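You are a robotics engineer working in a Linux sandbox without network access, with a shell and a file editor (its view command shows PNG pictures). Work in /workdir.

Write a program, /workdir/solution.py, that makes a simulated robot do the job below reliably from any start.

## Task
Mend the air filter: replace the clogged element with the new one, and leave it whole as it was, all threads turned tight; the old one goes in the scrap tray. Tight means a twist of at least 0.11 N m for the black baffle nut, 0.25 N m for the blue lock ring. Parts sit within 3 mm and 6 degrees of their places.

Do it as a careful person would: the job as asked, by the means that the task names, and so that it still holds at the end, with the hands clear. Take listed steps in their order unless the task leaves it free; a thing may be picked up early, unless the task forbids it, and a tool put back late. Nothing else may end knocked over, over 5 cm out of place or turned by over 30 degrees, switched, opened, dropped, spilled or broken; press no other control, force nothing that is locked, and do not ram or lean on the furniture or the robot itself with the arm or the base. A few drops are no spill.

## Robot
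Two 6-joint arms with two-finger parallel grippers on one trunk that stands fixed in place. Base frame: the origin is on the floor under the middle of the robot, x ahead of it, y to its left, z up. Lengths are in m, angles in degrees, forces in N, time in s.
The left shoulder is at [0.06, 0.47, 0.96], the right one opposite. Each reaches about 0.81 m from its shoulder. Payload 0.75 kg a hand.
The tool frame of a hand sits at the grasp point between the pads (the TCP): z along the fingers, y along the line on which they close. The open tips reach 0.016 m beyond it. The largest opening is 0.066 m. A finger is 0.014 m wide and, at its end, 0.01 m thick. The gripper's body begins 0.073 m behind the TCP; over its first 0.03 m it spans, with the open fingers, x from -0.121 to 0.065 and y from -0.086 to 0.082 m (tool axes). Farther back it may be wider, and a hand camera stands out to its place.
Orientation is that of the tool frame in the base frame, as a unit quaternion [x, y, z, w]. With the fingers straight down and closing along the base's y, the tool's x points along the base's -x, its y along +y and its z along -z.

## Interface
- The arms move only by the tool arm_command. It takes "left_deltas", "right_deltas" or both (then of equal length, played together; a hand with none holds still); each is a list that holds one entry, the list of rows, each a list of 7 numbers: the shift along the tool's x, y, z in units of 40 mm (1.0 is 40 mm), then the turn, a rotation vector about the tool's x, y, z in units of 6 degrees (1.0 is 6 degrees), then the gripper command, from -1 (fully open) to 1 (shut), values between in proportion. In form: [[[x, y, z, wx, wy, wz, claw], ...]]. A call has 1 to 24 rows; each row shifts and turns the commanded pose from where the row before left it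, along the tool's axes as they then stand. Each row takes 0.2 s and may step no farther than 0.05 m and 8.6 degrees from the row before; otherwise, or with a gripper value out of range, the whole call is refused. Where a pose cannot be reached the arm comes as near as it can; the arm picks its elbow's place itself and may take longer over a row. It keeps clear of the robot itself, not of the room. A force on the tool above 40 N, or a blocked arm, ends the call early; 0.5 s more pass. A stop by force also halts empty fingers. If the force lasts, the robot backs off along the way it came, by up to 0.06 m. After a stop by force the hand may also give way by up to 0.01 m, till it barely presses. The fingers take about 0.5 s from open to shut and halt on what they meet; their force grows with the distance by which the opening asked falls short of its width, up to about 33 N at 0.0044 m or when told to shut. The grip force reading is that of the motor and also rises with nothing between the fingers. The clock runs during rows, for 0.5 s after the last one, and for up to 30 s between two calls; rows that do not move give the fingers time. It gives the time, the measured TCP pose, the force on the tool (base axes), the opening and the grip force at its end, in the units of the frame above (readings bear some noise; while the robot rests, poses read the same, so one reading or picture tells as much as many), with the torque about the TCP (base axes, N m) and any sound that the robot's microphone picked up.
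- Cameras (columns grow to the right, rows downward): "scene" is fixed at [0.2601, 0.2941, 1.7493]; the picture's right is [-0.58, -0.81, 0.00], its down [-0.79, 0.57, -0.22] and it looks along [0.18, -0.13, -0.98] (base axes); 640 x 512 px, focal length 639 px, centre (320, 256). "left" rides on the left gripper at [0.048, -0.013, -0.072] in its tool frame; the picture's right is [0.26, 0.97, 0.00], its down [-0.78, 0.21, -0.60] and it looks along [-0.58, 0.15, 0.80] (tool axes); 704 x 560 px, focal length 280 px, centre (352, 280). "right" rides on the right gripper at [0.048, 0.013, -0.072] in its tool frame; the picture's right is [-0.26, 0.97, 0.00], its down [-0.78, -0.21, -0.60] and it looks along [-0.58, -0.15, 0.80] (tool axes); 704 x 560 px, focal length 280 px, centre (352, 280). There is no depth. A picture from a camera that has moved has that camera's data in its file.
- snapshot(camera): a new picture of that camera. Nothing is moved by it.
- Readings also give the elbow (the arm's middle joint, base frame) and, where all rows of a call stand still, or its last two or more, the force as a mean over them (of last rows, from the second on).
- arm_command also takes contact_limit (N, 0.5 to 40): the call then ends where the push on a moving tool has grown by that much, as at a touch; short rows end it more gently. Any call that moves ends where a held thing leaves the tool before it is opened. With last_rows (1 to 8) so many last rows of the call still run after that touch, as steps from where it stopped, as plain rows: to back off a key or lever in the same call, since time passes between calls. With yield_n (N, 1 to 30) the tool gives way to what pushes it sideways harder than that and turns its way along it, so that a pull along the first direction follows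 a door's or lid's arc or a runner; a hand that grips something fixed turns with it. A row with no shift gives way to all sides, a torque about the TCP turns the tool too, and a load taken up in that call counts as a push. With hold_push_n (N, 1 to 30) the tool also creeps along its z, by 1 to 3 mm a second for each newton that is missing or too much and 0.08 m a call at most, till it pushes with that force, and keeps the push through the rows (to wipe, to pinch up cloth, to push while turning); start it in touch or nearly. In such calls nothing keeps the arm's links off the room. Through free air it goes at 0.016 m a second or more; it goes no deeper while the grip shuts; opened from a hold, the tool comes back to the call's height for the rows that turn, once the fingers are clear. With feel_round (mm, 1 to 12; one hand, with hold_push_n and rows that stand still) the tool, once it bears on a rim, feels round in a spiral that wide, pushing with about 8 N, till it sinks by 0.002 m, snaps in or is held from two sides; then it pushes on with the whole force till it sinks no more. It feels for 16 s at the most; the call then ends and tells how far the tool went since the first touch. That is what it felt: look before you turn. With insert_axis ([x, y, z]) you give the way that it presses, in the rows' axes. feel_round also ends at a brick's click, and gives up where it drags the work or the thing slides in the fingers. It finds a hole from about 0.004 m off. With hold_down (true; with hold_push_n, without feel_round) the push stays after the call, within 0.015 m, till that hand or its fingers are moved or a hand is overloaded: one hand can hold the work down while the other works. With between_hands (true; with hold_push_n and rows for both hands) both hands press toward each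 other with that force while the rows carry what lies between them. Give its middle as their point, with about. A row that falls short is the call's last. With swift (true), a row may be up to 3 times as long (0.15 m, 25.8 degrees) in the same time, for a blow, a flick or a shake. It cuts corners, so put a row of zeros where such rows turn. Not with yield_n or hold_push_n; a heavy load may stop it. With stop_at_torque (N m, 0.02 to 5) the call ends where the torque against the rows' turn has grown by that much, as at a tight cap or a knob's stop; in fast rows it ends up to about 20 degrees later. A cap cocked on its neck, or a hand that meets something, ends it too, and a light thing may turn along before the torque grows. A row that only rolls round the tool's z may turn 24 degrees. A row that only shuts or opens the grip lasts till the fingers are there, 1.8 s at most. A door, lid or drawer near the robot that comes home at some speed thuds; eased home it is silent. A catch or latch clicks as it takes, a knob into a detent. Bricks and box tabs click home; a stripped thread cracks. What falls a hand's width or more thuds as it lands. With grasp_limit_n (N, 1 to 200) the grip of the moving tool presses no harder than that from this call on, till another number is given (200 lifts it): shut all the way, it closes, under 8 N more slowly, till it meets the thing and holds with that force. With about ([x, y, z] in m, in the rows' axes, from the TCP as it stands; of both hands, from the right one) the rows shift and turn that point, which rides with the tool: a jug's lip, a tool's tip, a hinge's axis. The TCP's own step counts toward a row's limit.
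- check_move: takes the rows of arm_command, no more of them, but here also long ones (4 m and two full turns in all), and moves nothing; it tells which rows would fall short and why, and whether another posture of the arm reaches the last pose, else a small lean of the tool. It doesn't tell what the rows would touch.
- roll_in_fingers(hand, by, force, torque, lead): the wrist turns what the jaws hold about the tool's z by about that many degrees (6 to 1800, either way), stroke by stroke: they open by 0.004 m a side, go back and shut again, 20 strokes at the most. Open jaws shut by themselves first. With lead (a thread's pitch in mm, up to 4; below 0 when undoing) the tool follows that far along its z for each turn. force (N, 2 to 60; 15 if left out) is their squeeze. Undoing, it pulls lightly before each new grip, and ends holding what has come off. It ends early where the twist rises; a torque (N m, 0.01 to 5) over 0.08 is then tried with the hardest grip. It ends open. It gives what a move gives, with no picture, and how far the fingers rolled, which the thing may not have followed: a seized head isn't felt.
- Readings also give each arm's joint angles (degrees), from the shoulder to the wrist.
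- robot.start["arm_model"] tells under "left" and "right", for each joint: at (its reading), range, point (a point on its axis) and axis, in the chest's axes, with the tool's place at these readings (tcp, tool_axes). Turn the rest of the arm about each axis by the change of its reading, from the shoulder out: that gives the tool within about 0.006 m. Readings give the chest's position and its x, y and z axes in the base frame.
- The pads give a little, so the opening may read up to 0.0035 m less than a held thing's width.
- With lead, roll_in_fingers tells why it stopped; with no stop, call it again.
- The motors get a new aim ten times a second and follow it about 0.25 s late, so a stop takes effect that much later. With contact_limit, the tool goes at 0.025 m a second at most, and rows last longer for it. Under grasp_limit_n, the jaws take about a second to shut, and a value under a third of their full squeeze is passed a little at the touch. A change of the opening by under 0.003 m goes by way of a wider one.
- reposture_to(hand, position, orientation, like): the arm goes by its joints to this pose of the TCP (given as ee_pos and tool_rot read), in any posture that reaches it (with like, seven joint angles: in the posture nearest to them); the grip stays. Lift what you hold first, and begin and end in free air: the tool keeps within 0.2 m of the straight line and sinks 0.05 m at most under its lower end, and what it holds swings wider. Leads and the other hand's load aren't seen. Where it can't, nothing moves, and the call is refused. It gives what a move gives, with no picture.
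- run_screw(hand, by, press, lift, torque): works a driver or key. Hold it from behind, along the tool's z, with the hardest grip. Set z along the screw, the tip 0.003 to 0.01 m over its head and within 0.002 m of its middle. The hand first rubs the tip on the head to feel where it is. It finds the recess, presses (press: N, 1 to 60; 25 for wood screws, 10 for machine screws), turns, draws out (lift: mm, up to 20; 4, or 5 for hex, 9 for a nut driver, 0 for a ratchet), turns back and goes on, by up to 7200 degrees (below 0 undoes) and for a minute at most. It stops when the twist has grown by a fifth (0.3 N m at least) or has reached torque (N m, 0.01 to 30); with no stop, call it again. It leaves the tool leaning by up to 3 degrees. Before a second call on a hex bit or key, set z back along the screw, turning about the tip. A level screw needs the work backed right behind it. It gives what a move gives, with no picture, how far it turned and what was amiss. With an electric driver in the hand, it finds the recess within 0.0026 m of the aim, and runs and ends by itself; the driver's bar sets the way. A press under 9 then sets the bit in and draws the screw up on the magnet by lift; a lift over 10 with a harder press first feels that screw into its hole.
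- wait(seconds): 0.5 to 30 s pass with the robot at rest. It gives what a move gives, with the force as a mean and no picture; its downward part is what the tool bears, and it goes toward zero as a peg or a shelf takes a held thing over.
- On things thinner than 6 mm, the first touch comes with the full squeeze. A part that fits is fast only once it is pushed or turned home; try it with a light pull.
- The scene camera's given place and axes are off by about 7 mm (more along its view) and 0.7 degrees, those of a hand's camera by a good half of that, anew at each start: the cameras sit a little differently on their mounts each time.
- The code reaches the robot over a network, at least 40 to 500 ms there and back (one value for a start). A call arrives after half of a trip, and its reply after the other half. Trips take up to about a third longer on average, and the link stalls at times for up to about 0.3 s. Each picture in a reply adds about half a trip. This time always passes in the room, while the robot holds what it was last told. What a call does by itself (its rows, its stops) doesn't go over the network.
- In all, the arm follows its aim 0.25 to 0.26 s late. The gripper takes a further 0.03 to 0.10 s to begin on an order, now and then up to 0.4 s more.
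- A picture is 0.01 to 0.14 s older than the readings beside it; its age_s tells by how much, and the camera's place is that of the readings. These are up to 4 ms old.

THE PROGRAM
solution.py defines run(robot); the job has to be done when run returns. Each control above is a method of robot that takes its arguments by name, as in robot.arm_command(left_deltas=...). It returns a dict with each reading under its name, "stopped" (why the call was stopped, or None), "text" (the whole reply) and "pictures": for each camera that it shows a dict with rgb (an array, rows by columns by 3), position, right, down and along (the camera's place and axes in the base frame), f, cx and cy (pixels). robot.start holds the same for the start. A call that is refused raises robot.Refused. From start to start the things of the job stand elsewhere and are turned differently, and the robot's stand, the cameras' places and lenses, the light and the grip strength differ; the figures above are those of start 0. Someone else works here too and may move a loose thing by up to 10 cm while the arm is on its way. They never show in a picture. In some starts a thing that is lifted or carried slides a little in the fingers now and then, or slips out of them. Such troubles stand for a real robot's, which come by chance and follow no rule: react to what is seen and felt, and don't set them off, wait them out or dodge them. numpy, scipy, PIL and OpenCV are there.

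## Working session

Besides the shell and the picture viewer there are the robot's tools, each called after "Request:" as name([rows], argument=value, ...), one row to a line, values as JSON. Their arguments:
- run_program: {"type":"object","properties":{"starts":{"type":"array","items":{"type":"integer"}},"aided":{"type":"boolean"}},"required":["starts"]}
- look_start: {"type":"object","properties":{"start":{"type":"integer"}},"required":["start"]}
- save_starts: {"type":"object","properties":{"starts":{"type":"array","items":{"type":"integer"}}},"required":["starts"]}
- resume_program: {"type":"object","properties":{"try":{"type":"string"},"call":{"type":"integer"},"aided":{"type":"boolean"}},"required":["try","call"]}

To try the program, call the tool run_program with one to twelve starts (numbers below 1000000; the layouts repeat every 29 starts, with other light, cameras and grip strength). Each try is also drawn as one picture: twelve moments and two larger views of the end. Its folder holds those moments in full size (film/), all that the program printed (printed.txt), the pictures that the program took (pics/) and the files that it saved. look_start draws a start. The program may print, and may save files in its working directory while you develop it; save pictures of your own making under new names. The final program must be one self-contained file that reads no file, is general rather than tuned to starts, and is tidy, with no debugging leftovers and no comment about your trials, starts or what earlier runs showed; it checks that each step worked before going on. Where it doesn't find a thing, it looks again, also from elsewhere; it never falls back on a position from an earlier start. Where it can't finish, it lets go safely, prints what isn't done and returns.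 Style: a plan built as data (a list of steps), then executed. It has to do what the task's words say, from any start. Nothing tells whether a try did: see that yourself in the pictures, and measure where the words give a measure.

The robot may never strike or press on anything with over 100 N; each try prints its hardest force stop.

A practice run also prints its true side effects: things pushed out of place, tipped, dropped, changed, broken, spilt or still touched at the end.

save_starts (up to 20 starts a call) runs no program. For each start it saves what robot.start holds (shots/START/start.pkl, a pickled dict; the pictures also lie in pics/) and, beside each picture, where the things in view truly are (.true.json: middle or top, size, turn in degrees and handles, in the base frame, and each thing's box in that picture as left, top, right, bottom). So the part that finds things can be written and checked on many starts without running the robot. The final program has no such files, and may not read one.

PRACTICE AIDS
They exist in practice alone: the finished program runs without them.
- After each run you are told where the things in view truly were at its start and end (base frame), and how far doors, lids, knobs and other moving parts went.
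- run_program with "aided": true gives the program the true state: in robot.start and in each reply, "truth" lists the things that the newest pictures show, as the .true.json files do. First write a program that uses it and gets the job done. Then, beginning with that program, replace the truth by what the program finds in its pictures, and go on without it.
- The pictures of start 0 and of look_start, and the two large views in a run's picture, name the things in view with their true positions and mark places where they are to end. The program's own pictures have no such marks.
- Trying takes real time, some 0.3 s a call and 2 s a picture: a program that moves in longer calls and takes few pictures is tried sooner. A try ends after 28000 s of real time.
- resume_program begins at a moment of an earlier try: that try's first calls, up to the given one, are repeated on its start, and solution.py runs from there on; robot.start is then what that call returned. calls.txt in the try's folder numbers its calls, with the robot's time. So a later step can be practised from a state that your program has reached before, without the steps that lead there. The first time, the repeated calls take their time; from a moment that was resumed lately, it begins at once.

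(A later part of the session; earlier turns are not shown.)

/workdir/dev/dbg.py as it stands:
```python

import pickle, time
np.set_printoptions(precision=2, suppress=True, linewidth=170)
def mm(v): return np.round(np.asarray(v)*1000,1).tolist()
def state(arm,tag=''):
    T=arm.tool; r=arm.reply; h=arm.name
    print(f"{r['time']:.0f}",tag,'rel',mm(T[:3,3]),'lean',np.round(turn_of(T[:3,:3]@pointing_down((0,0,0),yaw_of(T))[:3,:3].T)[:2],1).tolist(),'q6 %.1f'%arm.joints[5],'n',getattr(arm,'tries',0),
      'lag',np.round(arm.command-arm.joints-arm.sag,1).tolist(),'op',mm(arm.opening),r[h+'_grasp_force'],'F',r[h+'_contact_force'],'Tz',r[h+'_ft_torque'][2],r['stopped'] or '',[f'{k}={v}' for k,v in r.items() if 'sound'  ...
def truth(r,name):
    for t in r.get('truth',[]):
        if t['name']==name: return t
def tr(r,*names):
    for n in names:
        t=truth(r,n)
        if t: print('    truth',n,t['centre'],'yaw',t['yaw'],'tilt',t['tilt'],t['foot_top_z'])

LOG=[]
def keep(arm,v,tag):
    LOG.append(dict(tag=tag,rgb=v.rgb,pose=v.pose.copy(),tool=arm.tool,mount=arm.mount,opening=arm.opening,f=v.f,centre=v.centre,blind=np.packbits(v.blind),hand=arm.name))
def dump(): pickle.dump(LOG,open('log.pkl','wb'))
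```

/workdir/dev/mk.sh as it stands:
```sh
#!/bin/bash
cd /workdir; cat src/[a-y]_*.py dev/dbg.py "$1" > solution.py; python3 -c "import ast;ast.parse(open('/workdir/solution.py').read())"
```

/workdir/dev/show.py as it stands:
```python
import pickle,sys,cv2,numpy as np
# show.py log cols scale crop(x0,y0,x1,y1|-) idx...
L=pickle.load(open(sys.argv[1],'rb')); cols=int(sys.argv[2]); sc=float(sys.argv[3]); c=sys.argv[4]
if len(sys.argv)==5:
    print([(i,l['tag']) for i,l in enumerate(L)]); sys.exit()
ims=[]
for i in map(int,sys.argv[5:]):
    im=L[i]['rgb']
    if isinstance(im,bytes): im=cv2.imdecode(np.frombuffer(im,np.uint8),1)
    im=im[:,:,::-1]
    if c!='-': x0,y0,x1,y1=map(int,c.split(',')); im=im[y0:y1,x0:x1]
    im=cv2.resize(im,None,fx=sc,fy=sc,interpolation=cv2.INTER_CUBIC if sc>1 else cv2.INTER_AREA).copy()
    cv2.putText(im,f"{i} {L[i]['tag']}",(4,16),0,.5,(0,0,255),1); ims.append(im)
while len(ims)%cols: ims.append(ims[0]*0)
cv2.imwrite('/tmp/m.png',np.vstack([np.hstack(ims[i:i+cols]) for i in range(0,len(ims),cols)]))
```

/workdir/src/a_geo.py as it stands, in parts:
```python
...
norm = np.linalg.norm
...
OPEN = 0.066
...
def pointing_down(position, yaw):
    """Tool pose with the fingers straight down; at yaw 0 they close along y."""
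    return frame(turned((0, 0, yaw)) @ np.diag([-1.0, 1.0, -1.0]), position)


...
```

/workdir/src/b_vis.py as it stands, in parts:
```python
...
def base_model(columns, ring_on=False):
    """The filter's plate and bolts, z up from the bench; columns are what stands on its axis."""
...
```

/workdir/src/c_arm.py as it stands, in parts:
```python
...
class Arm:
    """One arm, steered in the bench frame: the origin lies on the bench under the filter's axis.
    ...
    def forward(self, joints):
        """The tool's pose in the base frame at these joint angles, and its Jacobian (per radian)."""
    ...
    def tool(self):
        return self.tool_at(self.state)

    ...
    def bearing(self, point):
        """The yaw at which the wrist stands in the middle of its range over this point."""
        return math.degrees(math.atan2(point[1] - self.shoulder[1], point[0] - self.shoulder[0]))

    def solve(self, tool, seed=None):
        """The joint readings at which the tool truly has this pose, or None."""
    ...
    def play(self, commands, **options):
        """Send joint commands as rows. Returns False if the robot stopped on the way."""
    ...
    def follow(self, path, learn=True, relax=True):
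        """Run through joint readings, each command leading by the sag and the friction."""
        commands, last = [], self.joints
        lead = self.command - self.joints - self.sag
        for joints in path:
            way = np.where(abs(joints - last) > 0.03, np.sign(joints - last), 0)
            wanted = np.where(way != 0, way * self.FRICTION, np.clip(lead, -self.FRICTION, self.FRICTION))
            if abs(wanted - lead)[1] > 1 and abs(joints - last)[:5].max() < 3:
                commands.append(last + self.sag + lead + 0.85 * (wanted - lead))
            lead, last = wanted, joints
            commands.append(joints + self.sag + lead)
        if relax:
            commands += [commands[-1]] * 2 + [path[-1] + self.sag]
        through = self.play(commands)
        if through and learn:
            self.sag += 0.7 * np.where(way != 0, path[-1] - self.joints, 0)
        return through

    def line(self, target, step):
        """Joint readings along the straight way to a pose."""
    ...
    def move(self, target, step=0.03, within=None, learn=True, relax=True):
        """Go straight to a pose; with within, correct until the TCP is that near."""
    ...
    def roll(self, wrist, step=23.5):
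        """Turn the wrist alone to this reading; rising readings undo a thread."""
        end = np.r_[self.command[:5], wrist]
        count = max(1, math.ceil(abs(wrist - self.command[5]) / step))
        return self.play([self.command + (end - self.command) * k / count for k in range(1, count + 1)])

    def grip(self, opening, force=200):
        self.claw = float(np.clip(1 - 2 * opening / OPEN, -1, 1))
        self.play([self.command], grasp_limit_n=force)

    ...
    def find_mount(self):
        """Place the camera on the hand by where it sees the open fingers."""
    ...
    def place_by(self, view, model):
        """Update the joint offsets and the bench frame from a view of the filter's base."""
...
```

Request:
run_program(starts=[15,19,44], aided=true)

```text
start 15: the program ran to its end; ended at 106 s after 102 calls; force stops 0; side effects: none; picture: runs/010_start15/film.png
truly, at the start (base frame, m): yellow swirl ring middle [0.415, 0.08, 0.796], turned -90.0 degrees; new element middle [0.453, 0.252, 0.755], turned 78.0 degrees; clear filter bowl middle [0.415, 0.08, 0.831], turned -90.0 degrees; black baffle nut middle [0.415, 0.08, 0.836], turned -90.0 degrees; blue lock ring middle [0.415, 0.08, 0.797], turned -90.0 degrees; clogged element middle [0.415, 0.08, 0.814], turned -90.0 degrees; filter scrap top [0.345, 0.321, 0.744], turned -118.0 degrees; leaflet middle [0.647, 0.088, 0.873], turned -82.0 degrees; scrap tray middle [0.345, 0.321, 0.754], turned -118.0 degrees
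truly, at the end (base frame, m): yellow swirl ring middle [0.415, 0.08, 0.796], turned -90.0 degrees; new element middle [0.453, 0.252, 0.755], turned 78.0 degrees; clear filter bowl middle [0.415, 0.08, 0.831], turned -90.0 degrees; black baffle nut middle [0.415, 0.08, 0.836], turned -90.0 degrees; blue lock ring middle [0.415, 0.08, 0.797], turned -90.0 degrees; clogged element middle [0.415, 0.08, 0.814], turned -90.0 degrees; filter scrap top [0.345, 0.321, 0.744], turned -118.0 degrees; leaflet middle [0.647, 0.088, 0.873], turned -82.0 degrees; scrap tray middle [0.345, 0.321, 0.754], turned -118.0 degrees; green abrasive flap middle [0.381, -0.494, 0.766], turned 0.0 degrees; blue abrasive flap middle [0.445, -0.494, 0.766], turned 0.0 degrees; blue abrasive flap middle [0.381, -0.54, 0.766], turned 0.0 degrees; red abrasive flap middle [0.445, -0.54, 0.766], turned 0.0 degrees; red abrasive flap middle [0.509, -0.494, 0.766], turned 0.0 degrees; red abrasive flap middle [0.381, -0.586, 0.766], turned 0.0 degrees; cream flap holder middle [0.445, -0.54, 0.747], turned -90.0 degrees

start 19: the program ran to its end; ended at 104 s after 102 calls; force stops 0; side effects: none; picture: runs/010_start19/film.png
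truly, at the start (base frame, m): yellow swirl ring middle [0.415, 0.08, 0.796], turned -90.0 degrees; new element middle [0.385, -0.173, 0.755], turned -164.0 degrees; clear filter bowl middle [0.415, 0.08, 0.831], turned -90.0 degrees; black baffle nut middle [0.415, 0.08, 0.836], turned -90.0 degrees; blue lock ring middle [0.415, 0.08, 0.797], turned -90.0 degrees; clogged element middle [0.415, 0.08, 0.814], turned -90.0 degrees; filter scrap top [0.371, 0.308, 0.744], turned -124.0 degrees; scrap tray middle [0.371, 0.308, 0.754], turned -124.0 degrees
truly, at the end (base frame, m): yellow swirl ring middle [0.415, 0.08, 0.796], turned -90.0 degrees; new element middle [0.385, -0.173, 0.755], turned -164.0 degrees; clear filter bowl middle [0.415, 0.08, 0.831], turned -90.0 degrees; black baffle nut middle [0.415, 0.08, 0.836], turned -90.0 degrees; blue lock ring middle [0.415, 0.08, 0.797], turned -90.0 degrees; clogged element middle [0.415, 0.08, 0.814], turned -90.0 degrees; filter scrap top [0.371, 0.308, 0.744], turned -124.0 degrees; leaflet middle [0.642, 0.086, 0.873], turned -93.0 degrees; scrap tray middle [0.371, 0.308, 0.754], turned -124.0 degrees; green abrasive flap middle [0.381, -0.494, 0.766], turned 0.0 degrees; blue abrasive flap middle [0.445, -0.494, 0.766], turned 0.0 degrees; blue abrasive flap middle [0.381, -0.54, 0.766], turned 0.0 degrees; red abrasive flap middle [0.445, -0.54, 0.766], turned 0.0 degrees; red abrasive flap middle [0.509, -0.494, 0.766], turned 0.0 degrees; red abrasive flap middle [0.381, -0.586, 0.766], turned 0.0 degrees; cream flap holder middle [0.445, -0.54, 0.747], turned -90.0 degrees

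start 44: the program ran to its end; ended at 100 s after 102 calls; force stops 0; side effects: none; picture: runs/010_start44/film.png
truly, at the start (base frame, m): yellow swirl ring middle [0.415, 0.08, 0.796], turned -90.0 degrees; new element middle [0.453, 0.252, 0.755], turned 78.0 degrees; clear filter bowl middle [0.415, 0.08, 0.831], turned -90.0 degrees; black baffle nut middle [0.415, 0.08, 0.836], turned -90.0 degrees; blue lock ring middle [0.415, 0.08, 0.797], turned -90.0 degrees; clogged element middle [0.415, 0.08, 0.814], turned -90.0 degrees; filter scrap top [0.345, 0.321, 0.744], turned -118.0 degrees; scrap tray middle [0.345, 0.321, 0.754], turned -118.0 degrees; leaflet middle [0.647, 0.088, 0.873], turned -82.0 degrees
truly, at the end (base frame, m): yellow swirl ring middle [0.415, 0.08, 0.796], turned -90.0 degrees; new element middle [0.453, 0.252, 0.755], turned 78.0 degrees; clear filter bowl middle [0.415, 0.08, 0.831], turned -90.0 degrees; black baffle nut middle [0.415, 0.08, 0.836], turned -90.0 degrees; blue lock ring middle [0.415, 0.08, 0.797], turned -90.0 degrees; clogged element middle [0.415, 0.08, 0.814], turned -90.0 degrees; filter scrap top [0.345, 0.321, 0.744], turned -118.0 degrees; leaflet middle [0.647, 0.088, 0.873], turned -82.0 degrees; scrap tray middle [0.345, 0.321, 0.754], turned -118.0 degrees; green abrasive flap middle [0.381, -0.494, 0.766], turned 0.0 degrees; blue abrasive flap middle [0.445, -0.494, 0.766], turned 0.0 degrees; blue abrasive flap middle [0.381, -0.54, 0.766], turned 0.0 degrees; red abrasive flap middle [0.445, -0.54, 0.766], turned 0.0 degrees; red abrasive flap middle [0.509, -0.494, 0.766], turned 0.0 degrees; red abrasive flap middle [0.381, -0.586, 0.766], turned 0.0 degrees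; cream flap holder middle [0.445, -0.54, 0.747], turned -90.0 degrees
```

```bash
cd /workdir && cat > /tmp/p.py <<'E'
import pickle,numpy as np,cv2
W,H=640,190
img=np.full((H*5,W*2,3),255,np.uint8)
sag=np.array([0.0, -1.05, 0.6, 0.0, -0.6, 0.0])
for k,(s,col) in enumerate(((15,(0,0,255)),(19,(0,160,0)),(44,(255,0,0)))):
    o=pickle.load(open(f'runs/010_start{s}/id.pkl','rb'))
    c=np.array([x[2] for x in o]); q=np.array([x[3] for x in o]); c0=c[0]-sag
    for j in range(5):
        sc=80/max(abs(c[:,j]-c[0,j]).max(),1e-3)
        X=(np.arange(len(c))*W/len(c)).astype(int)
        if k==0:
            cv2.polylines(img,[np.c_[X,H*j+95-(c[:,j]-c[0,j])*sc].astype(np.int32)],0,(150,150,150))
            cv2.putText(img,f'j{j} full={80/sc:.2f}',(5,H*j+15),0,.45,0)
        cv2.polylines(img,[np.c_[X,H*j+95-(q[:,j]-c0[j])*sc].astype(np.int32)],0,col)
        lag=c[:,j]-q[:,j]-sag[j]; sc2=70/[.3,1.4,.6,.4,.4][j]
        cv2.polylines(img,[np.c_[X+W,H*j+95-lag*sc2].astype(np.int32)],0,col)
        for v in (-70,0,70): cv2.line(img,(W,H*j+95+v),(2*W,H*j+95+v),(200,200,200))
        cv2.putText(img,f'lag lines {70/sc2:.2f}',(W+5,H*j+15),0,.45,0)
cv2.imwrite('/tmp/m.png',img)
E
python3 /tmp/p.py
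```

```text
(no output)
```

View /tmp/m.png

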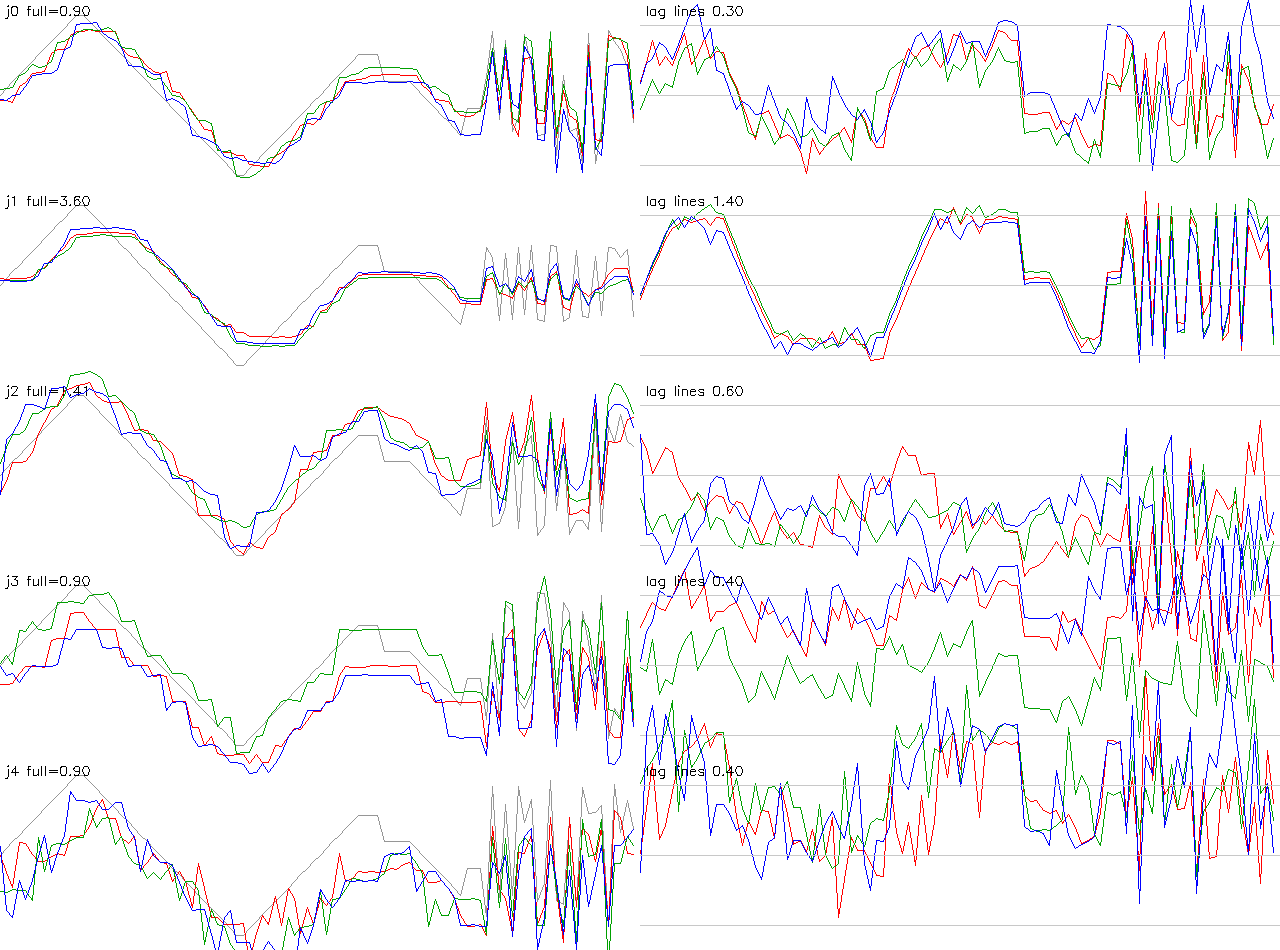

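```bash
cd /workdir && cat > /tmp/p.py <<'E'
import pickle,numpy as np
np.set_printoptions(precision=2,suppress=True,linewidth=150)
for s in (15,19,44):
    o=pickle.load(open(f'runs/010_start{s}/id.pkl','rb'))
    c=np.array([x[2] for x in o]); q=np.array([x[3] for x in o]); lag=(c-q)[1:]; dq=np.diff(q,axis=0); dc=np.diff(c,axis=0)
    print(s,q[0])
    for j in range(6):
        m=(abs(dq[:,j])>.06)&(np.sign(dq[:,j])==np.sign(dc[:,j]))
        oth=[i for i in range(6) if i!=j]
        A0=np.c_[np.ones(m.sum()),np.sign(dq[m,j])]; x0=np.linalg.lstsq(A0,lag[m,j],rcond=None)[0]
        A=np.c_[A0,lag[m][:,oth]]; x=np.linalg.lstsq(A,lag[m,j],rcond=None)[0]
        print(j,m.sum(),x0,'%.2f'%np.std(A0@x0-lag[m,j]),'|',x[:2],np.insert(x[2:],j,0),'%.2f'%np.std(A@x-lag[m,j]))
E
python3 /tmp/p.py
```

```text
15 [-47.9   37.5   59.17  -0.4   83.47   0.1 ]
0 41 [0.01 0.16] 0.06 | [-0.04  0.17] [ 0.   -0.03  0.    0.07  0.07 -0.19] 0.04
1 48 [-0.92  1.19] 0.15 | [-0.81  1.17] [-0.11  0.   -0.18 -0.01  0.29 -0.15] 0.12
2 55 [0.25 0.15] 0.32 | [0.09 0.28] [ 0.8  -0.07  0.   -0.62 -0.91 -0.01] 0.21
3 43 [0.32 0.1 ] 0.14 | [0.31 0.12] [ 0.06 -0.05 -0.12  0.    0.1  -0.27] 0.11
4 46 [-0.37  0.09] 0.20 | [-0.28  0.06] [ 0.52  0.01 -0.32 -0.04  0.   -0.05] 0.15
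5 58 [-0.08  0.05] 0.15 | [-0.08  0.14] [-0.49 -0.01 -0.04 -0.13 -0.1   0.  ] 0.11
19 [-47.55  37.34  59.58   0.02  82.66  -0.  ]
0 39 [-0.04  0.13] 0.07 | [-0.02  0.12] [ 0.    0.    0.01  0.17  0.01 -0.04] 0.06
1 53 [-0.84  1.25] 0.20 | [-0.69  1.14] [ 0.07  0.   -0.05 -0.29  0.71 -0.01] 0.16
2 49 [0.18 0.15] 0.22 | [-0.02  0.31] [ 0.09 -0.07  0.   -0.46 -0.59  0.01] 0.14
3 45 [-0.06  0.07] 0.12 | [-0.1   0.08] [ 0.29 -0.05 -0.06  0.   -0.1   0.08] 0.09
4 45 [-0.2   0.11] 0.18 | [-0.14  0.06] [ 0.38  0.03 -0.2  -0.16  0.    0.  ] 0.16
5 52 [0.   0.08] 0.16 | [-0.12  0.19] [-0.28 -0.03  0.01 -0.38 -0.26  0.  ] 0.12
44 [-47.67  37.04  60.02  -0.11  82.99  -0.2 ]
0 36 [0.1  0.13] 0.10 | [-0.04  0.15] [ 0.    0.01 -0.01  0.21 -0.08 -0.32] 0.07
1 49 [-1.02  1.17] 0.19 | [-0.73  1.12] [ 0.42  0.   -0.27 -0.47  0.26  0.22] 0.12
2 47 [0.18 0.02] 0.34 | [0.07 0.26] [ 0.02 -0.02  0.   -0.28 -0.99 -0.05] 0.19
3 41 [0.4 0.1] 0.13 | [0.31 0.11] [ 0.22 -0.06 -0.03  0.    0.01 -0.09] 0.11
4 51 [-0.21  0.16] 0.23 | [0.   0.13] [ 0.15  0.02 -0.49 -0.25  0.    0.11] 0.17
5 59 [-0.17  0.07] 0.18 | [-0.11  0.13] [-0.46 -0.01  0.08 -0.14  0.    0.  ] 0.14
```

```bash
cd /workdir && cat > dev/e4.py <<'E'

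def run(robot):
    arm=Arm(robot,'left'); other=Arm(robot,'right')
    other.move(pointing_down((.3,-.3,1.05),35))
    F=np.array(truth(robot.start,'blue lock ring')['centre']); arm.state[6:9]=np.r_[F[:2],.74]
    at=lambda z,dy=0,xy=(0,0):pointing_down((*xy,z),arm.bearing(xy)+dy)
    arm.FRICTION=np.array([.15,1.2,.28,.1,.1,.15]); arm.GAIN=.4
    arm.move(at(.19)); rng=np.random.default_rng(0)
    for var in range(3):
        E=[]
        for i in range(14):
            T=at(.17+.02*(i%2)+rng.uniform(0,.005),rng.uniform(-30,30),rng.uniform(-.004,.004,2))
            arm.move(T); e=[T[:3,3]-arm.tool[:3,3]]; prev=np.zeros(3)
            for k in range(4):
                if var==0: arm.move(T)
                else:
                    J=np.radians(arm.forward(arm.joints+arm.state[:6])[1][:3][:,[0,2,4]])
                    dq=np.linalg.solve(J,e[-1]); c=arm.command.copy()
                    way=np.clip(dq/.06,-1,1)
                    c[[0,2,4]]+= .7*dq+(.6*arm.FRICTION[[0,2,4]]*(way-prev) if var==2 else 0); prev=way
                    arm.play([c])
                e.append(T[:3,3]-arm.tool[:3,3])
            E.append(e)
        E=np.array(E)*1000; h=norm(E[...,:2],axis=2)
        print(var,'horiz rms',np.sqrt((h**2).mean(0)),'max',h.max(0),'z rms',np.sqrt((E[...,2]**2).mean(0)),'best',np.minimum.accumulate(h,1).max(0))
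E
sed -i 's/self.sag += 0.7 \*/self.sag += self.GAIN */; s/^    FRICTION = .*/    FRICTION = np.array([0.15, 1.2, 0.28, 0.1, 0.1, 0.15])\n    GAIN = 0.4/' src/c_arm.py
dev/mk.sh dev/e4.py
```

```text
(no output)
```

Request:
run_program(starts=[15], aided=true)

```text
start 15: the program ran to its end; ended at 308 s after 212 calls; force stops 0; side effects: none; picture: runs/011_start15/film.png
truly, at the start (base frame, m): yellow swirl ring middle [0.415, 0.08, 0.796], turned -90.0 degrees; new element middle [0.453, 0.252, 0.755], turned 78.0 degrees; clear filter bowl middle [0.415, 0.08, 0.831], turned -90.0 degrees; black baffle nut middle [0.415, 0.08, 0.836], turned -90.0 degrees; blue lock ring middle [0.415, 0.08, 0.797], turned -90.0 degrees; clogged element middle [0.415, 0.08, 0.814], turned -90.0 degrees; filter scrap top [0.345, 0.321, 0.744], turned -118.0 degrees; leaflet middle [0.647, 0.088, 0.873], turned -82.0 degrees; scrap tray middle [0.345, 0.321, 0.754], turned -118.0 degrees
truly, at the end (base frame, m): yellow swirl ring middle [0.415, 0.08, 0.796], turned -90.0 degrees; new element middle [0.453, 0.252, 0.755], turned 78.0 degrees; clear filter bowl middle [0.415, 0.08, 0.831], turned -90.0 degrees; black baffle nut middle [0.415, 0.08, 0.836], turned -90.0 degrees; blue lock ring middle [0.415, 0.08, 0.797], turned -90.0 degrees; clogged element middle [0.415, 0.08, 0.814], turned -90.0 degrees; filter scrap top [0.345, 0.321, 0.744], turned -118.0 degrees; leaflet middle [0.647, 0.088, 0.873], turned -82.0 degrees; scrap tray middle [0.345, 0.321, 0.754], turned -118.0 degrees; green abrasive flap middle [0.381, -0.494, 0.766], turned 0.0 degrees; blue abrasive flap middle [0.445, -0.494, 0.766], turned 0.0 degrees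; blue abrasive flap middle [0.381, -0.54, 0.766], turned 0.0 degrees; red abrasive flap middle [0.445, -0.54, 0.766], turned 0.0 degrees; red abrasive flap middle [0.509, -0.494, 0.766], turned 0.0 degrees; red abrasive flap middle [0.381, -0.586, 0.766], turned 0.0 degrees; cream flap holder middle [0.445, -0.54, 0.747], turned -90.0 degrees
0 horiz rms [1.28 0.98 0.62 0.57 0.64] max [1.97 1.78 0.96 1.02 1.3 ] z rms [1.74 1.6  1.34 1.41 1.16] best [1.97 1.63 0.95 0.62 0.48]
1 horiz rms [1.39 1.13 0.8  0.78 0.88] max [2.66 1.91 1.45 1.38 1.74] z rms [1.9  1.66 0.85 1.14 1.2 ] best [2.66 1.89 1.45 1.05 1.05]
2 horiz rms [1.09 0.77 0.73 0.83 0.72] max [1.83 1.7  1.6  1.61 1.12] z rms [2.09 1.62 1.2  1.29 1.62] best [1.83 1.53 1.1  0.92 0.9 ]
```

```bash
cd /workdir && python3 dev/show.py runs/009_start15/log.pkl 3 1 130,40,600,520 11 13 14 17 19 27
```

```text
(no output)
```

View /tmp/m.png

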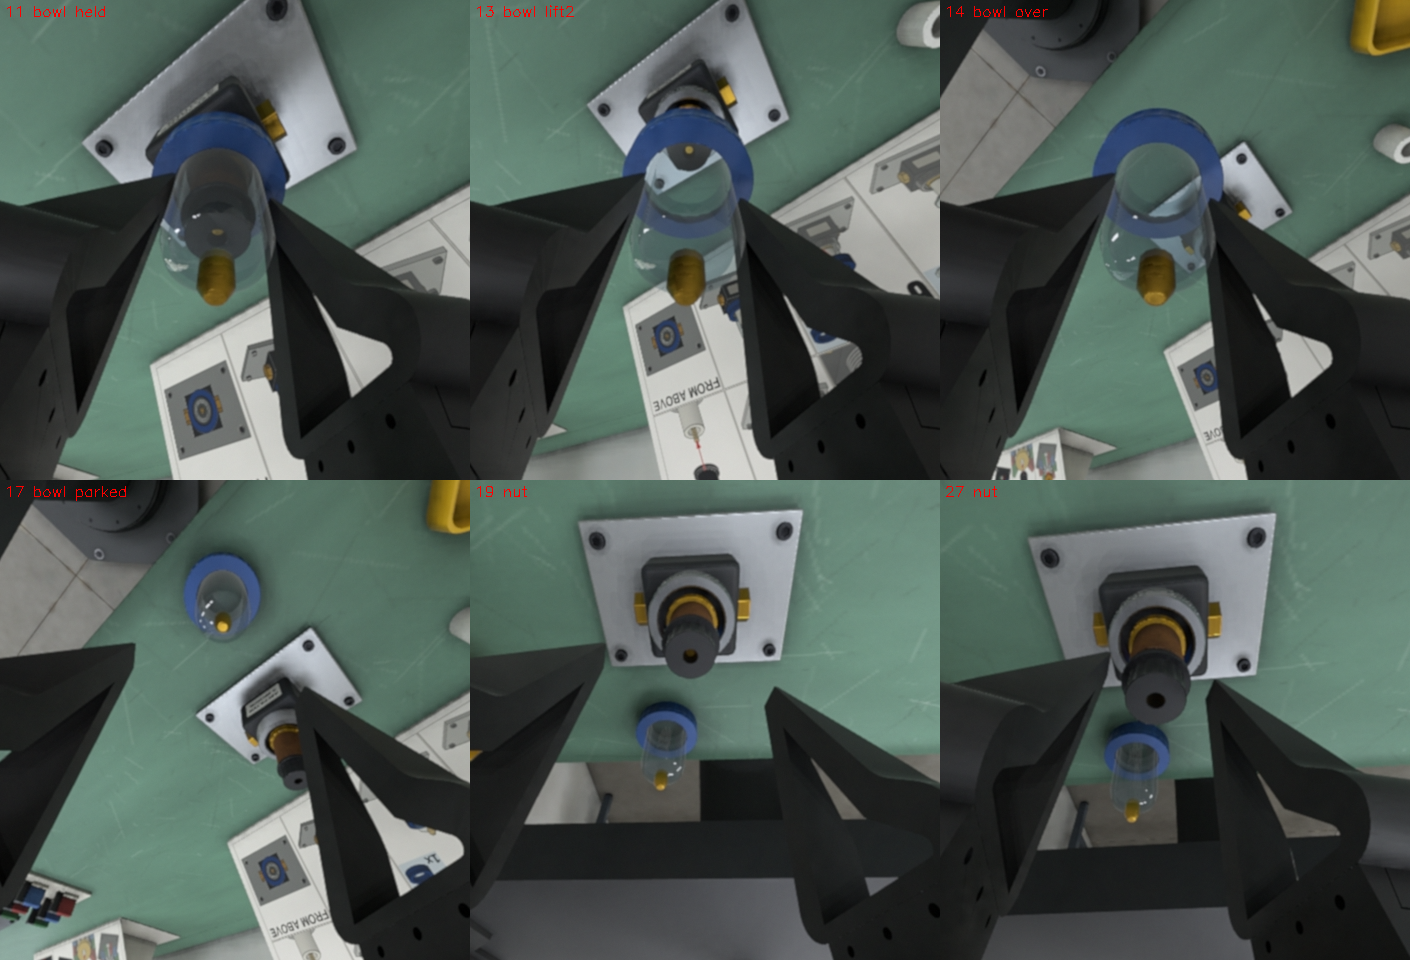

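```bash
cd /workdir && cat > dev/e5.py <<'E'

def run(robot):
  try:
    arm=Arm(robot,'left'); other=Arm(robot,'right')
    other.move(pointing_down((.3,-.3,1.05),35))
    F=np.array(truth(robot.start,'blue lock ring')['centre']); arm.state[6:9]=np.r_[F[:2],.74]
    at=lambda z,dy=0,xy=(0,0):pointing_down((*xy,z),arm.bearing(xy)+dy)
    M=base_model([(.032,.04,.075),(.022,.06,.14)],False)
    arm.move(at(.2)); arm.find_mount()
    def look(tag,*names):
        v=arm.look(); ok=arm.place_by(v,M); keep(arm,v,tag)
        if not ok: print('   look',tag,ok)
        if names: tr(robot.snapshot(camera='left'),*names)
    W=.0007
    look('a')
    for z,dy in((.17,70),(.17,-70),(.15,-150),(.09,-150),(.070,-150)):
        arm.move(at(z,dy),within=W if z<.08 else None); look('a')
    for i in range(4):
        arm.grip(0,20); arm.roll(150); arm.grip(OPEN); arm.roll(-150)
        arm.move(at(.07+.0016*(i+1),-150),within=W)
    arm.move(at(.103,-150)); arm.roll(0); arm.move(at(.103,0),within=W); arm.grip(0,20); look('bowl held')
    arm.move(at(.18,0),step=.01)
    B=(-.03,-.15)
    arm.move(at(.18,0,B)); look('bowl over'); arm.move(at(.07,0,B)); look('bowl low'); arm.move(at(.049,0,B),step=.004,learn=False); state(arm,'set')
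    arm.grip(OPEN); arm.move(at(.16,0,B)); look('bowl parked','blue lock ring','clear filter bowl')
    M=base_model([(.016,.04,.105)],False)
    for z,dy in((.17,0),(.14,-150),(.1115,-150)):
        arm.move(at(z,dy),within=W if z<.12 else None); look('nut')
    for i in range(11):
        arm.grip(0,20); arm.roll(150); arm.grip(.04); arm.roll(-150)
        if i>5: look('nut','black baffle nut')
        arm.move(at(.1115+.00083*min(i+1,9),-150),within=W)
    arm.roll(0); arm.move(at(.119),within=W); arm.grip(0,15); state(arm,'nut grip'); look('nut held','black baffle nut')
    arm.move(at(.15),step=.005); look('nut up','black baffle nut')
    N=(-.11,0.03)
    arm.move(at(.15,0,N)); look('nut over'); arm.move(at(.04,0,N)); look('nut low'); arm.move(at(.019,0,N),step=.004,learn=False); state(arm,'set')
    arm.grip(.05); arm.move(at(.06,0,N)); look('nut parked','black baffle nut'); arm.move(at(.15,0,N)); look('nut parked')
    arm.move(at(.15)); look('old'); arm.move(at(.11)); look('old'); arm.move(at(.087),within=W); look('old'); arm.grip(0,15); state(arm,'old grip')
    arm.move(at(.15),step=.005); look('old up','clogged element')
    Y=np.array(truth(robot.start,'scrap tray')['centre'][:2])-F[:2]
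    arm.move(at(.15,0,Y)); look('tray'); arm.move(at(.05,0,Y)); look('old low'); arm.move(at(.029,0,Y),step=.004,learn=False); arm.grip(.045); arm.move(at(.15,0,Y)); look('old in','clogged element')
    for z,dy in((.2,0),(.14,0),(.13,90),(.13,-90)): arm.move(at(z,dy)); look('bare')
    E=np.array(truth(robot.start,'new element')['centre'][:2])-F[:2]
    arm.grip(OPEN); arm.move(at(.15,0,E)); look('new'); arm.move(at(.06,0,E)); look('new'); arm.move(at(.028,0,E),within=W); look('new'); arm.grip(0,15); state(arm,'new grip'); look('new held')
    arm.move(at(.15,0,E)); look('new up','new element'); arm.move(at(.15)); look('new over'); arm.move(at(.137),within=W); look('new over','new element')
    for z in (.12,.105,.095,.09,.083):
        arm.move(at(z),step=.004,learn=z>.1,within=W if z>.1 else None); state(arm,z); look('new in','new element')
    arm.grip(.045); arm.move(at(.15)); look('new placed','new element')
    arm.move(at(.15,0,N)); arm.move(at(.05,0,N)); look('nut pick'); arm.move(at(.0225,0,N),within=W); look('nut pick'); arm.grip(0,15); look('nut held')
    arm.move(at(.15,0,N)); arm.move(at(.15,150)); look('nut over'); arm.move(at(.13,150),within=W); look('nut over','black baffle nut')
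    for z in (.124,.12,.116):
        arm.move(at(z,150),step=.002,learn=False); state(arm,z); look('nut on','black baffle nut')
    print('calls')
    for i in range(7):
        arm.roll(-150); state(arm,'run'); arm.grip(.04); arm.roll(150); look('nut run','black baffle nut'); arm.move(at(.119-.00083*(i+1),150),within=W); arm.grip(0,8)
  finally: dump()
E
dev/mk.sh dev/e5.py
```

```text
(no output)
```

Request:
run_program(starts=[15], aided=true)

```text
start 15: the program crashed; ended at 99 s after 47 calls; force stops 0; side effects: filter bowl is still touched; picture: runs/012_start15/film.png
truly, at the start (base frame, m): yellow swirl ring middle [0.415, 0.08, 0.796], turned -90.0 degrees; new element middle [0.453, 0.252, 0.755], turned 78.0 degrees; clear filter bowl middle [0.415, 0.08, 0.831], turned -90.0 degrees; black baffle nut middle [0.415, 0.08, 0.836], turned -90.0 degrees; blue lock ring middle [0.415, 0.08, 0.797], turned -90.0 degrees; clogged element middle [0.415, 0.08, 0.814], turned -90.0 degrees; filter scrap top [0.345, 0.321, 0.744], turned -118.0 degrees; leaflet middle [0.647, 0.088, 0.873], turned -82.0 degrees; scrap tray middle [0.345, 0.321, 0.754], turned -118.0 degrees
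truly, at the end (base frame, m): yellow swirl ring middle [0.415, 0.08, 0.796], turned -90.0 degrees; new element middle [0.453, 0.252, 0.755], turned 78.0 degrees; clear filter bowl middle [0.414, 0.08, 0.906], turned -90.0 degrees; black baffle nut middle [0.415, 0.08, 0.836], turned -90.0 degrees; blue lock ring middle [0.415, 0.08, 0.872], turned 32.0 degrees; clogged element middle [0.415, 0.08, 0.814], turned -90.0 degrees; filter scrap top [0.345, 0.321, 0.744], turned -118.0 degrees; leaflet middle [0.647, 0.088, 0.873], turned -82.0 degrees; scrap tray middle [0.345, 0.321, 0.754], turned -118.0 degrees; green abrasive flap middle [0.381, -0.494, 0.766], turned 0.0 degrees; blue abrasive flap middle [0.445, -0.494, 0.766], turned 0.0 degrees; blue abrasive flap middle [0.381, -0.54, 0.766], turned 0.0 degrees; red abrasive flap middle [0.445, -0.54, 0.766], turned 0.0 degrees; red abrasive flap middle [0.509, -0.494, 0.766], turned 0.0 degrees; red abrasive flap middle [0.381, -0.586, 0.766], turned 0.0 degrees; cream flap holder middle [0.445, -0.54, 0.747], turned -90.0 degrees
Traceback (most recent call last):
  File "solution.py", line 580, in run
    arm.move(at(.18,0,B)); look('bowl over'); arm.move(at(.07,0,B)); look('bowl low'); arm.move(at(.049,0,B),step=.004,learn=False); state(arm,'set')
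    ~~~~~~~~^^^^^^^^^^^^^
  File "solution.py", line 470, in move
    if not self.follow(self.line(target, step), learn, relax):
                       ~~~~~~~~~^^^^^^^^^^^^^^
  File "solution.py", line 454, in line
    raise Trouble(f"the {self.name} hand cannot reach {np.round(target[:3, 3], 3)}")
<run_path>.Trouble: the left hand cannot reach [-0.03 -0.15  0.18]
```

```bash
cd /workdir && cat runs/012_start15/printed.txt | sed 's/ F \[[^]]*\]//' | cut -c1-170 | head -n 44;python3 dev/show.py runs/012_start15/log.pkl 3 1 -
```

```text
Traceback (most recent call last):
  File "solution.py", line 580, in run
    arm.move(at(.18,0,B)); look('bowl over'); arm.move(at(.07,0,B)); look('bowl low'); arm.move(at(.049,0,B),step=.004,learn=False); state(arm,'set')
    ~~~~~~~~^^^^^^^^^^^^^
  File "solution.py", line 470, in move
    if not self.follow(self.line(target, step), learn, relax):
                       ~~~~~~~~~^^^^^^^^^^^^^^
  File "solution.py", line 454, in line
    raise Trouble(f"the {self.name} hand cannot reach {np.round(target[:3, 3], 3)}")
<run_path>.Trouble: the left hand cannot reach [-0.03 -0.15  0.18]
[(0, 'a'), (1, 'a'), (2, 'a'), (3, 'a'), (4, 'a'), (5, 'a'), (6, 'bowl held')]
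```

```bash
cd /workdir && sed -i 's/B=(-.03,-.15)/B=(-.125,-.06)/; s/N=(-.11,0.03)/N=(-.11,0.11)/' dev/e5.py && dev/mk.sh dev/e5.py
```

```text
(no output)
```

Request:
run_program(starts=[15], aided=true)

```text
start 15: the program ran to its end; ended at 584 s after 328 calls; force stops 0; side effects: none; picture: runs/013_start15/film.png
truly, at the start (base frame, m): yellow swirl ring middle [0.415, 0.08, 0.796], turned -90.0 degrees; new element middle [0.453, 0.252, 0.755], turned 78.0 degrees; clear filter bowl middle [0.415, 0.08, 0.831], turned -90.0 degrees; black baffle nut middle [0.415, 0.08, 0.836], turned -90.0 degrees; blue lock ring middle [0.415, 0.08, 0.797], turned -90.0 degrees; clogged element middle [0.415, 0.08, 0.814], turned -90.0 degrees; filter scrap top [0.345, 0.321, 0.744], turned -118.0 degrees; leaflet middle [0.647, 0.088, 0.873], turned -82.0 degrees; scrap tray middle [0.345, 0.321, 0.754], turned -118.0 degrees
truly, at the end (base frame, m): yellow swirl ring middle [0.415, 0.08, 0.796], turned -90.0 degrees; new element middle [0.415, 0.08, 0.814], turned 58.0 degrees; clear filter bowl middle [0.29, 0.021, 0.779], turned -102.0 degrees; black baffle nut middle [0.318, 0.097, 0.752], turned -94.0 degrees; blue lock ring middle [0.29, 0.022, 0.748], turned 14.0 degrees; clogged element middle [0.346, 0.321, 0.759], turned -70.0 degrees; filter scrap top [0.345, 0.321, 0.744], turned -118.0 degrees; leaflet middle [0.647, 0.088, 0.873], turned -82.0 degrees; scrap tray middle [0.345, 0.321, 0.754], turned -118.0 degrees; green abrasive flap middle [0.381, -0.494, 0.766], turned 0.0 degrees; blue abrasive flap middle [0.445, -0.494, 0.766], turned 0.0 degrees; blue abrasive flap middle [0.381, -0.54, 0.766], turned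 0.0 degrees; red abrasive flap middle [0.445, -0.54, 0.766], turned 0.0 degrees; red abrasive flap middle [0.509, -0.494, 0.766], turned 0.0 degrees; red abrasive flap middle [0.381, -0.586, 0.766], turned 0.0 degrees; cream flap holder middle [0.445, -0.54, 0.747], turned -90.0 degrees
t [0.415, 0.08, 0.814] yaw 58.0 tilt 0 [0.799, 0.829]
   look nut held False
    truth black baffle nut [0.413, 0.087, 0.856] yaw 66.0 tilt 1 [0.848, 0.863]
461 0.124 rel [-0.6, 0.5, 123.8] lean [0.3, 0.1] q6 153.3 n 0 lag [0.0, -0.0, 0.0, 0.1, -0.2, -0.0] op 21.2 15.5 F [-3.9, 3.4, -1.8] Tz -0.04  
    truth black baffle nut [0.413, 0.089, 0.848] yaw 66.0 tilt 1 [0.84, 0.855]
464 0.12 rel [-1.0, 0.6, 121.0] lean [0.1, 0.0] q6 153.3 n 0 lag [0.1, 0.2, -0.2, 0.1, -0.1, -0.1] op 21.2 15.7 F [4.0, -3.9, 1.0] Tz -0.04  
    truth black baffle nut [0.413, 0.088, 0.847] yaw 66.0 tilt 0 [0.839, 0.854]
467 0.116 rel [-0.4, -0.7, 120.3] lean [-0.1, -0.3] q6 153.3 n 0 lag [0.1, 0.5, 0.0, 0.1, -0.2, -0.1] op 21.2 15.8 F [-0.5, -0.1, 4.6] Tz 0.01  
    truth black baffle nut [0.414, 0.087, 0.846] yaw 66.0 tilt 3 [0.838, 0.855]
calls
471 run rel [0.9, -0.6, 121.3] lean [-0.1, -0.5] q6 -149.7 n 0 lag [0.1, 0.5, 0.2, 0.3, -0.3, -0.8] op 21.2 16.1 F [2.2, -2.3, 1.5] Tz 0.01  
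    truth black baffle nut [0.318, 0.097, 0.752] yaw -94.0 tilt 102 [0.732, 0.773]
485 run rel [0.2, 0.6, 117.5] lean [0.3, -0.0] q6 -149.8 n 0 lag [0.0, -0.0, 0.0, 0.2, -0.0, -0.7] op 0.0 13.6 F [1.1, -2.6, 0.3] Tz 0.0  
    truth black baffle nut [0.318, 0.097, 0.752] yaw -94.0 tilt 102 [0.732, 0.773]
499 run rel [-0.4, -0.1, 118.3] lean [0.2, -0.1] q6 -149.6 n 0 lag [0.1, 0.0, 0.0, 0.1, -0.2, -0.8] op 0.1 8.1 F [-1.8, 2.6, -0.9] Tz 0.0  
    truth black baffle nut [0.318, 0.097, 0.752] yaw -94.0 tilt 102 [0.732, 0.773]
517 run rel [-0.1, 0.3, 117.1] lean [0.1, -0.2] q6 -149.6 n 2 lag [0.1, 0.1, -0.1, 0.2, 0.1, -0.8] op 0.1 15.7 F [4.4, -4.9, 1.2] Tz 0.02  
    truth black baffle nut [0.318, 0.097, 0.752] yaw -94.0 tilt 102 [0.732, 0.773]
534 run rel [0.4, -0.0, 118.3] lean [0.0, -0.2] q6 -149.5 n 2 lag [0.0, 0.1, 0.2, 0.1, -0.3, -0.8] op 0.0 15.2 F [-5.6, 5.2, -1.9] Tz 0.02  
    truth black baffle nut [0.318, 0.097, 0.752] yaw -94.0 tilt 102 [0.732, 0.773]
549 run rel [-0.2, 0.4, 115.8] lean [0.0, 0.0] q6 90.5 n 1 lag [0.1, 1.2, -0.4, -0.5, -0.1, -0.2] op 0.2 0.0 F [-2.2, 2.5, 0.1] Tz -0.02 stopped in row 5 (left hand): the held thing left the tool; the commanded pose is now the measured one 
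    truth black baffle nut [0.318, 0.097, 0.752] yaw -94.0 tilt 102 [0.732, 0.773]
568 run rel [-0.6, 0.3, 116.2] lean [-0.0, -0.1] q6 -148.5 n 4 lag [0.1, 0.2, -0.2, 0.1, -0.1, -0.9] op 0.2 13.6 F [-0.6, 0.8, -2.8] Tz 0.01  
    truth black baffle nut [0.318, 0.097, 0.752] yaw -94.0 tilt 102 [0.732, 0.773]
```

```bash
cd /workdir && cat runs/013_start15/printed.txt | sed 's/ F \[[^]]*\]//' | cut -c1-170 | head -n 40;python3 dev/show.py runs/013_start15/log.pkl 3 1 -
```

```text
108 set rel [-124.2, -59.1, 51.1] lean [0.0, -0.2] q6 3.8 n 0 lag [-0.1, 0.3, -0.2, 0.2, -0.1, 0.1] op 36.8 16.1 Tz -0.01  
    truth blue lock ring [0.29, 0.022, 0.748] yaw 14.0 tilt 0 [0.74, 0.757]
    truth clear filter bowl [0.29, 0.021, 0.779] yaw -102.0 tilt 0 [0.74, 0.819]
    truth black baffle nut [0.415, 0.08, 0.842] yaw 170.0 tilt 0 [0.835, 0.85]
    truth black baffle nut [0.415, 0.08, 0.842] yaw 105.0 tilt 0 [0.835, 0.85]
    truth black baffle nut [0.415, 0.08, 0.842] yaw 40.0 tilt 0 [0.835, 0.85]
    truth black baffle nut [0.415, 0.08, 0.842] yaw -22.0 tilt 0 [0.835, 0.85]
    truth black baffle nut [0.415, 0.08, 0.842] yaw -86.0 tilt 0 [0.835, 0.85]
291 nut grip rel [-0.0, -0.3, 118.7] lean [-0.1, -0.1] q6 4.3 n 1 lag [-0.0, 0.0, -0.1, -0.1, 0.1, -0.0] op 21.8 13.0 Tz -0.01  
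    truth black baffle nut [0.415, 0.08, 0.842] yaw -88.0 tilt 0 [0.835, 0.85]
    truth black baffle nut [0.414, 0.08, 0.875] yaw -88.0 tilt 1 [0.867, 0.882]
   look nut over False
   look nut low False
306 set rel [-108.0, 109.1, 23.3] lean [-0.3, -0.3] q6 4.2 n 0 lag [-0.1, 0.6, 0.1, -0.0, -0.3, -0.1] op 21.5 16.0 Tz -0.07  
    truth black baffle nut [0.31, 0.187, 0.747] yaw -85.0 tilt 0 [0.74, 0.755]
323 old grip rel [-0.5, 0.1, 86.6] lean [0.1, 0.0] q6 3.9 n 0 lag [-0.0, -0.1, 0.0, -0.0, 0.1, -0.0] op 23.5 13.3 Tz 0.02  
    truth clogged element [0.414, 0.079, 0.875] yaw -90.0 tilt 0 [0.86, 0.89]
   look old low False
   look old in False
    truth clogged element [0.346, 0.321, 0.759] yaw -70.0 tilt 0 [0.744, 0.774]
   look new False
   look new False
379 new grip rel [38.2, 172.3, 27.8] lean [0.1, 0.3] q6 3.4 n 2 lag [-0.0, -0.1, 0.2, 0.0, -0.3, 0.2] op 23.6 16.3 Tz 0.0  
   look new held False
    truth new element [0.453, 0.253, 0.878] yaw 77.0 tilt 0 [0.863, 0.893]
    truth new element [0.415, 0.08, 0.867] yaw 58.0 tilt 1 [0.852, 0.882]
398 0.12 rel [-0.3, 0.5, 120.4] lean [0.2, 0.1] q6 3.9 n 2 lag [0.0, -0.0, 0.1, 0.1, -0.2, -0.0] op 23.6 16.0 Tz -0.01  
    truth new element [0.415, 0.081, 0.849] yaw 58.0 tilt 0 [0.834, 0.865]
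409 0.105 rel [-0.3, -0.2, 105.5] lean [0.0, 0.1] q6 3.9 n 4 lag [0.0, -0.0, 0.1, -0.0, -0.1, 0.0] op 23.6 15.6 Tz 0.03  
    truth new element [0.415, 0.079, 0.834] yaw 58.0 tilt 0 [0.819, 0.849]
412 0.095 rel [-0.1, 0.3, 95.8] lean [0.1, -0.0] q6 4.0 n 0 lag [0.0, 0.1, -0.0, 0.1, -0.1, -0.1] op 23.6 15.9 Tz -0.02  
    truth new element [0.415, 0.08, 0.825] yaw 58.0 tilt 0 [0.809, 0.84]
415 0.09 rel [0.0, 0.1, 88.4] lean [0.1, 0.1] q6 4.0 n 0 lag [-0.0, -0.2, 0.1, 0.0, -0.0, -0.1] op 23.6 16.0 Tz -0.01  
    truth new element [0.415, 0.08, 0.817] yaw 58.0 tilt 0 [0.802, 0.832]
418 0.083 rel [-0.1, -0.1, 86.4] lean [-0.1, -0.1] q6 4.0 n 0 lag [0.0, 0.4, -0.1, 0.0, -0.2, -0.1] op 23.6 15.7 Tz -0.02  
    truth new element [0.415, 0.079, 0.815] yaw 58.0 tilt 0 [0.8, 0.83]
    truth new element [0.415, 0.08, 0.814] yaw 58.0 tilt 0 [0.799, 0.829]
   look nut held False
    truth black baffle nut [0.413, 0.087, 0.856] yaw 66.0 tilt 1 [0.848, 0.863]
461 0.124 rel [-0.6, 0.5, 123.8] lean [0.3, 0.1] q6 153.3 n 0 lag [0.0, -0.0, 0.0, 0.1, -0.2, -0.0] op 21.2 15.5 Tz -0.04  
[(0, 'a'), (1, 'a'), (2, 'a'), (3, 'a'), (4, 'a'), (5, 'a'), (6, 'bowl held'), (7, 'bowl over'), (8, 'bowl low'), (9, 'bowl parked'), (10, 'nut'), (11, 'nut'), (12, 'nut'), (13, 'nut'), (14, 'nut'), (15, 'nut'), (16, 'nut'), (17, 'nut'), (18, 'nut held'), (19, 'nut up'), (20, 'nut over'), (21, 'nut low'), (22, 'nut parked'), (23, 'nut parked'), (24, 'old'), (25, 'old'), (26, 'old'), (27, 'old up'), (28, 'tray'), (29, 'old low'), (30, 'old in'), (31, 'bare'), (32, 'bare'), (33, 'bare'), (34, 'bare'), (35, 'new'), (36, 'new'), (37, 'new'), (38, 'new held'), (39, 'new up'), (40, 'new over'), (41, 'new over'), (42, 'new in'), (43, 'new in'), (44, 'new in'), (45, 'new in'), (46, 'new in'), (47, 'new placed'), (48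, 'nut pick'), (49, 'nut pick'), (50, 'nut held'), (51, 'nut over'), (52, 'nut over'), (53, 'nut on'), (54, 'nut on'), (55, 'nut on'), (56, 'nut run'), (57, 'nut run'), (58, 'nut run'), (59, 'nut run'), (60, 'nut run'), (61, 'nut run'), (62, 'nut run')]
```

```bash
cd /workdir && python3 dev/show.py runs/013_start15/log.pkl 4 1.4 230,110,480,360 18 19 20 22 48 49 50 52 25 27 29 33 36 38 39 41
```

```text
(no output)
```

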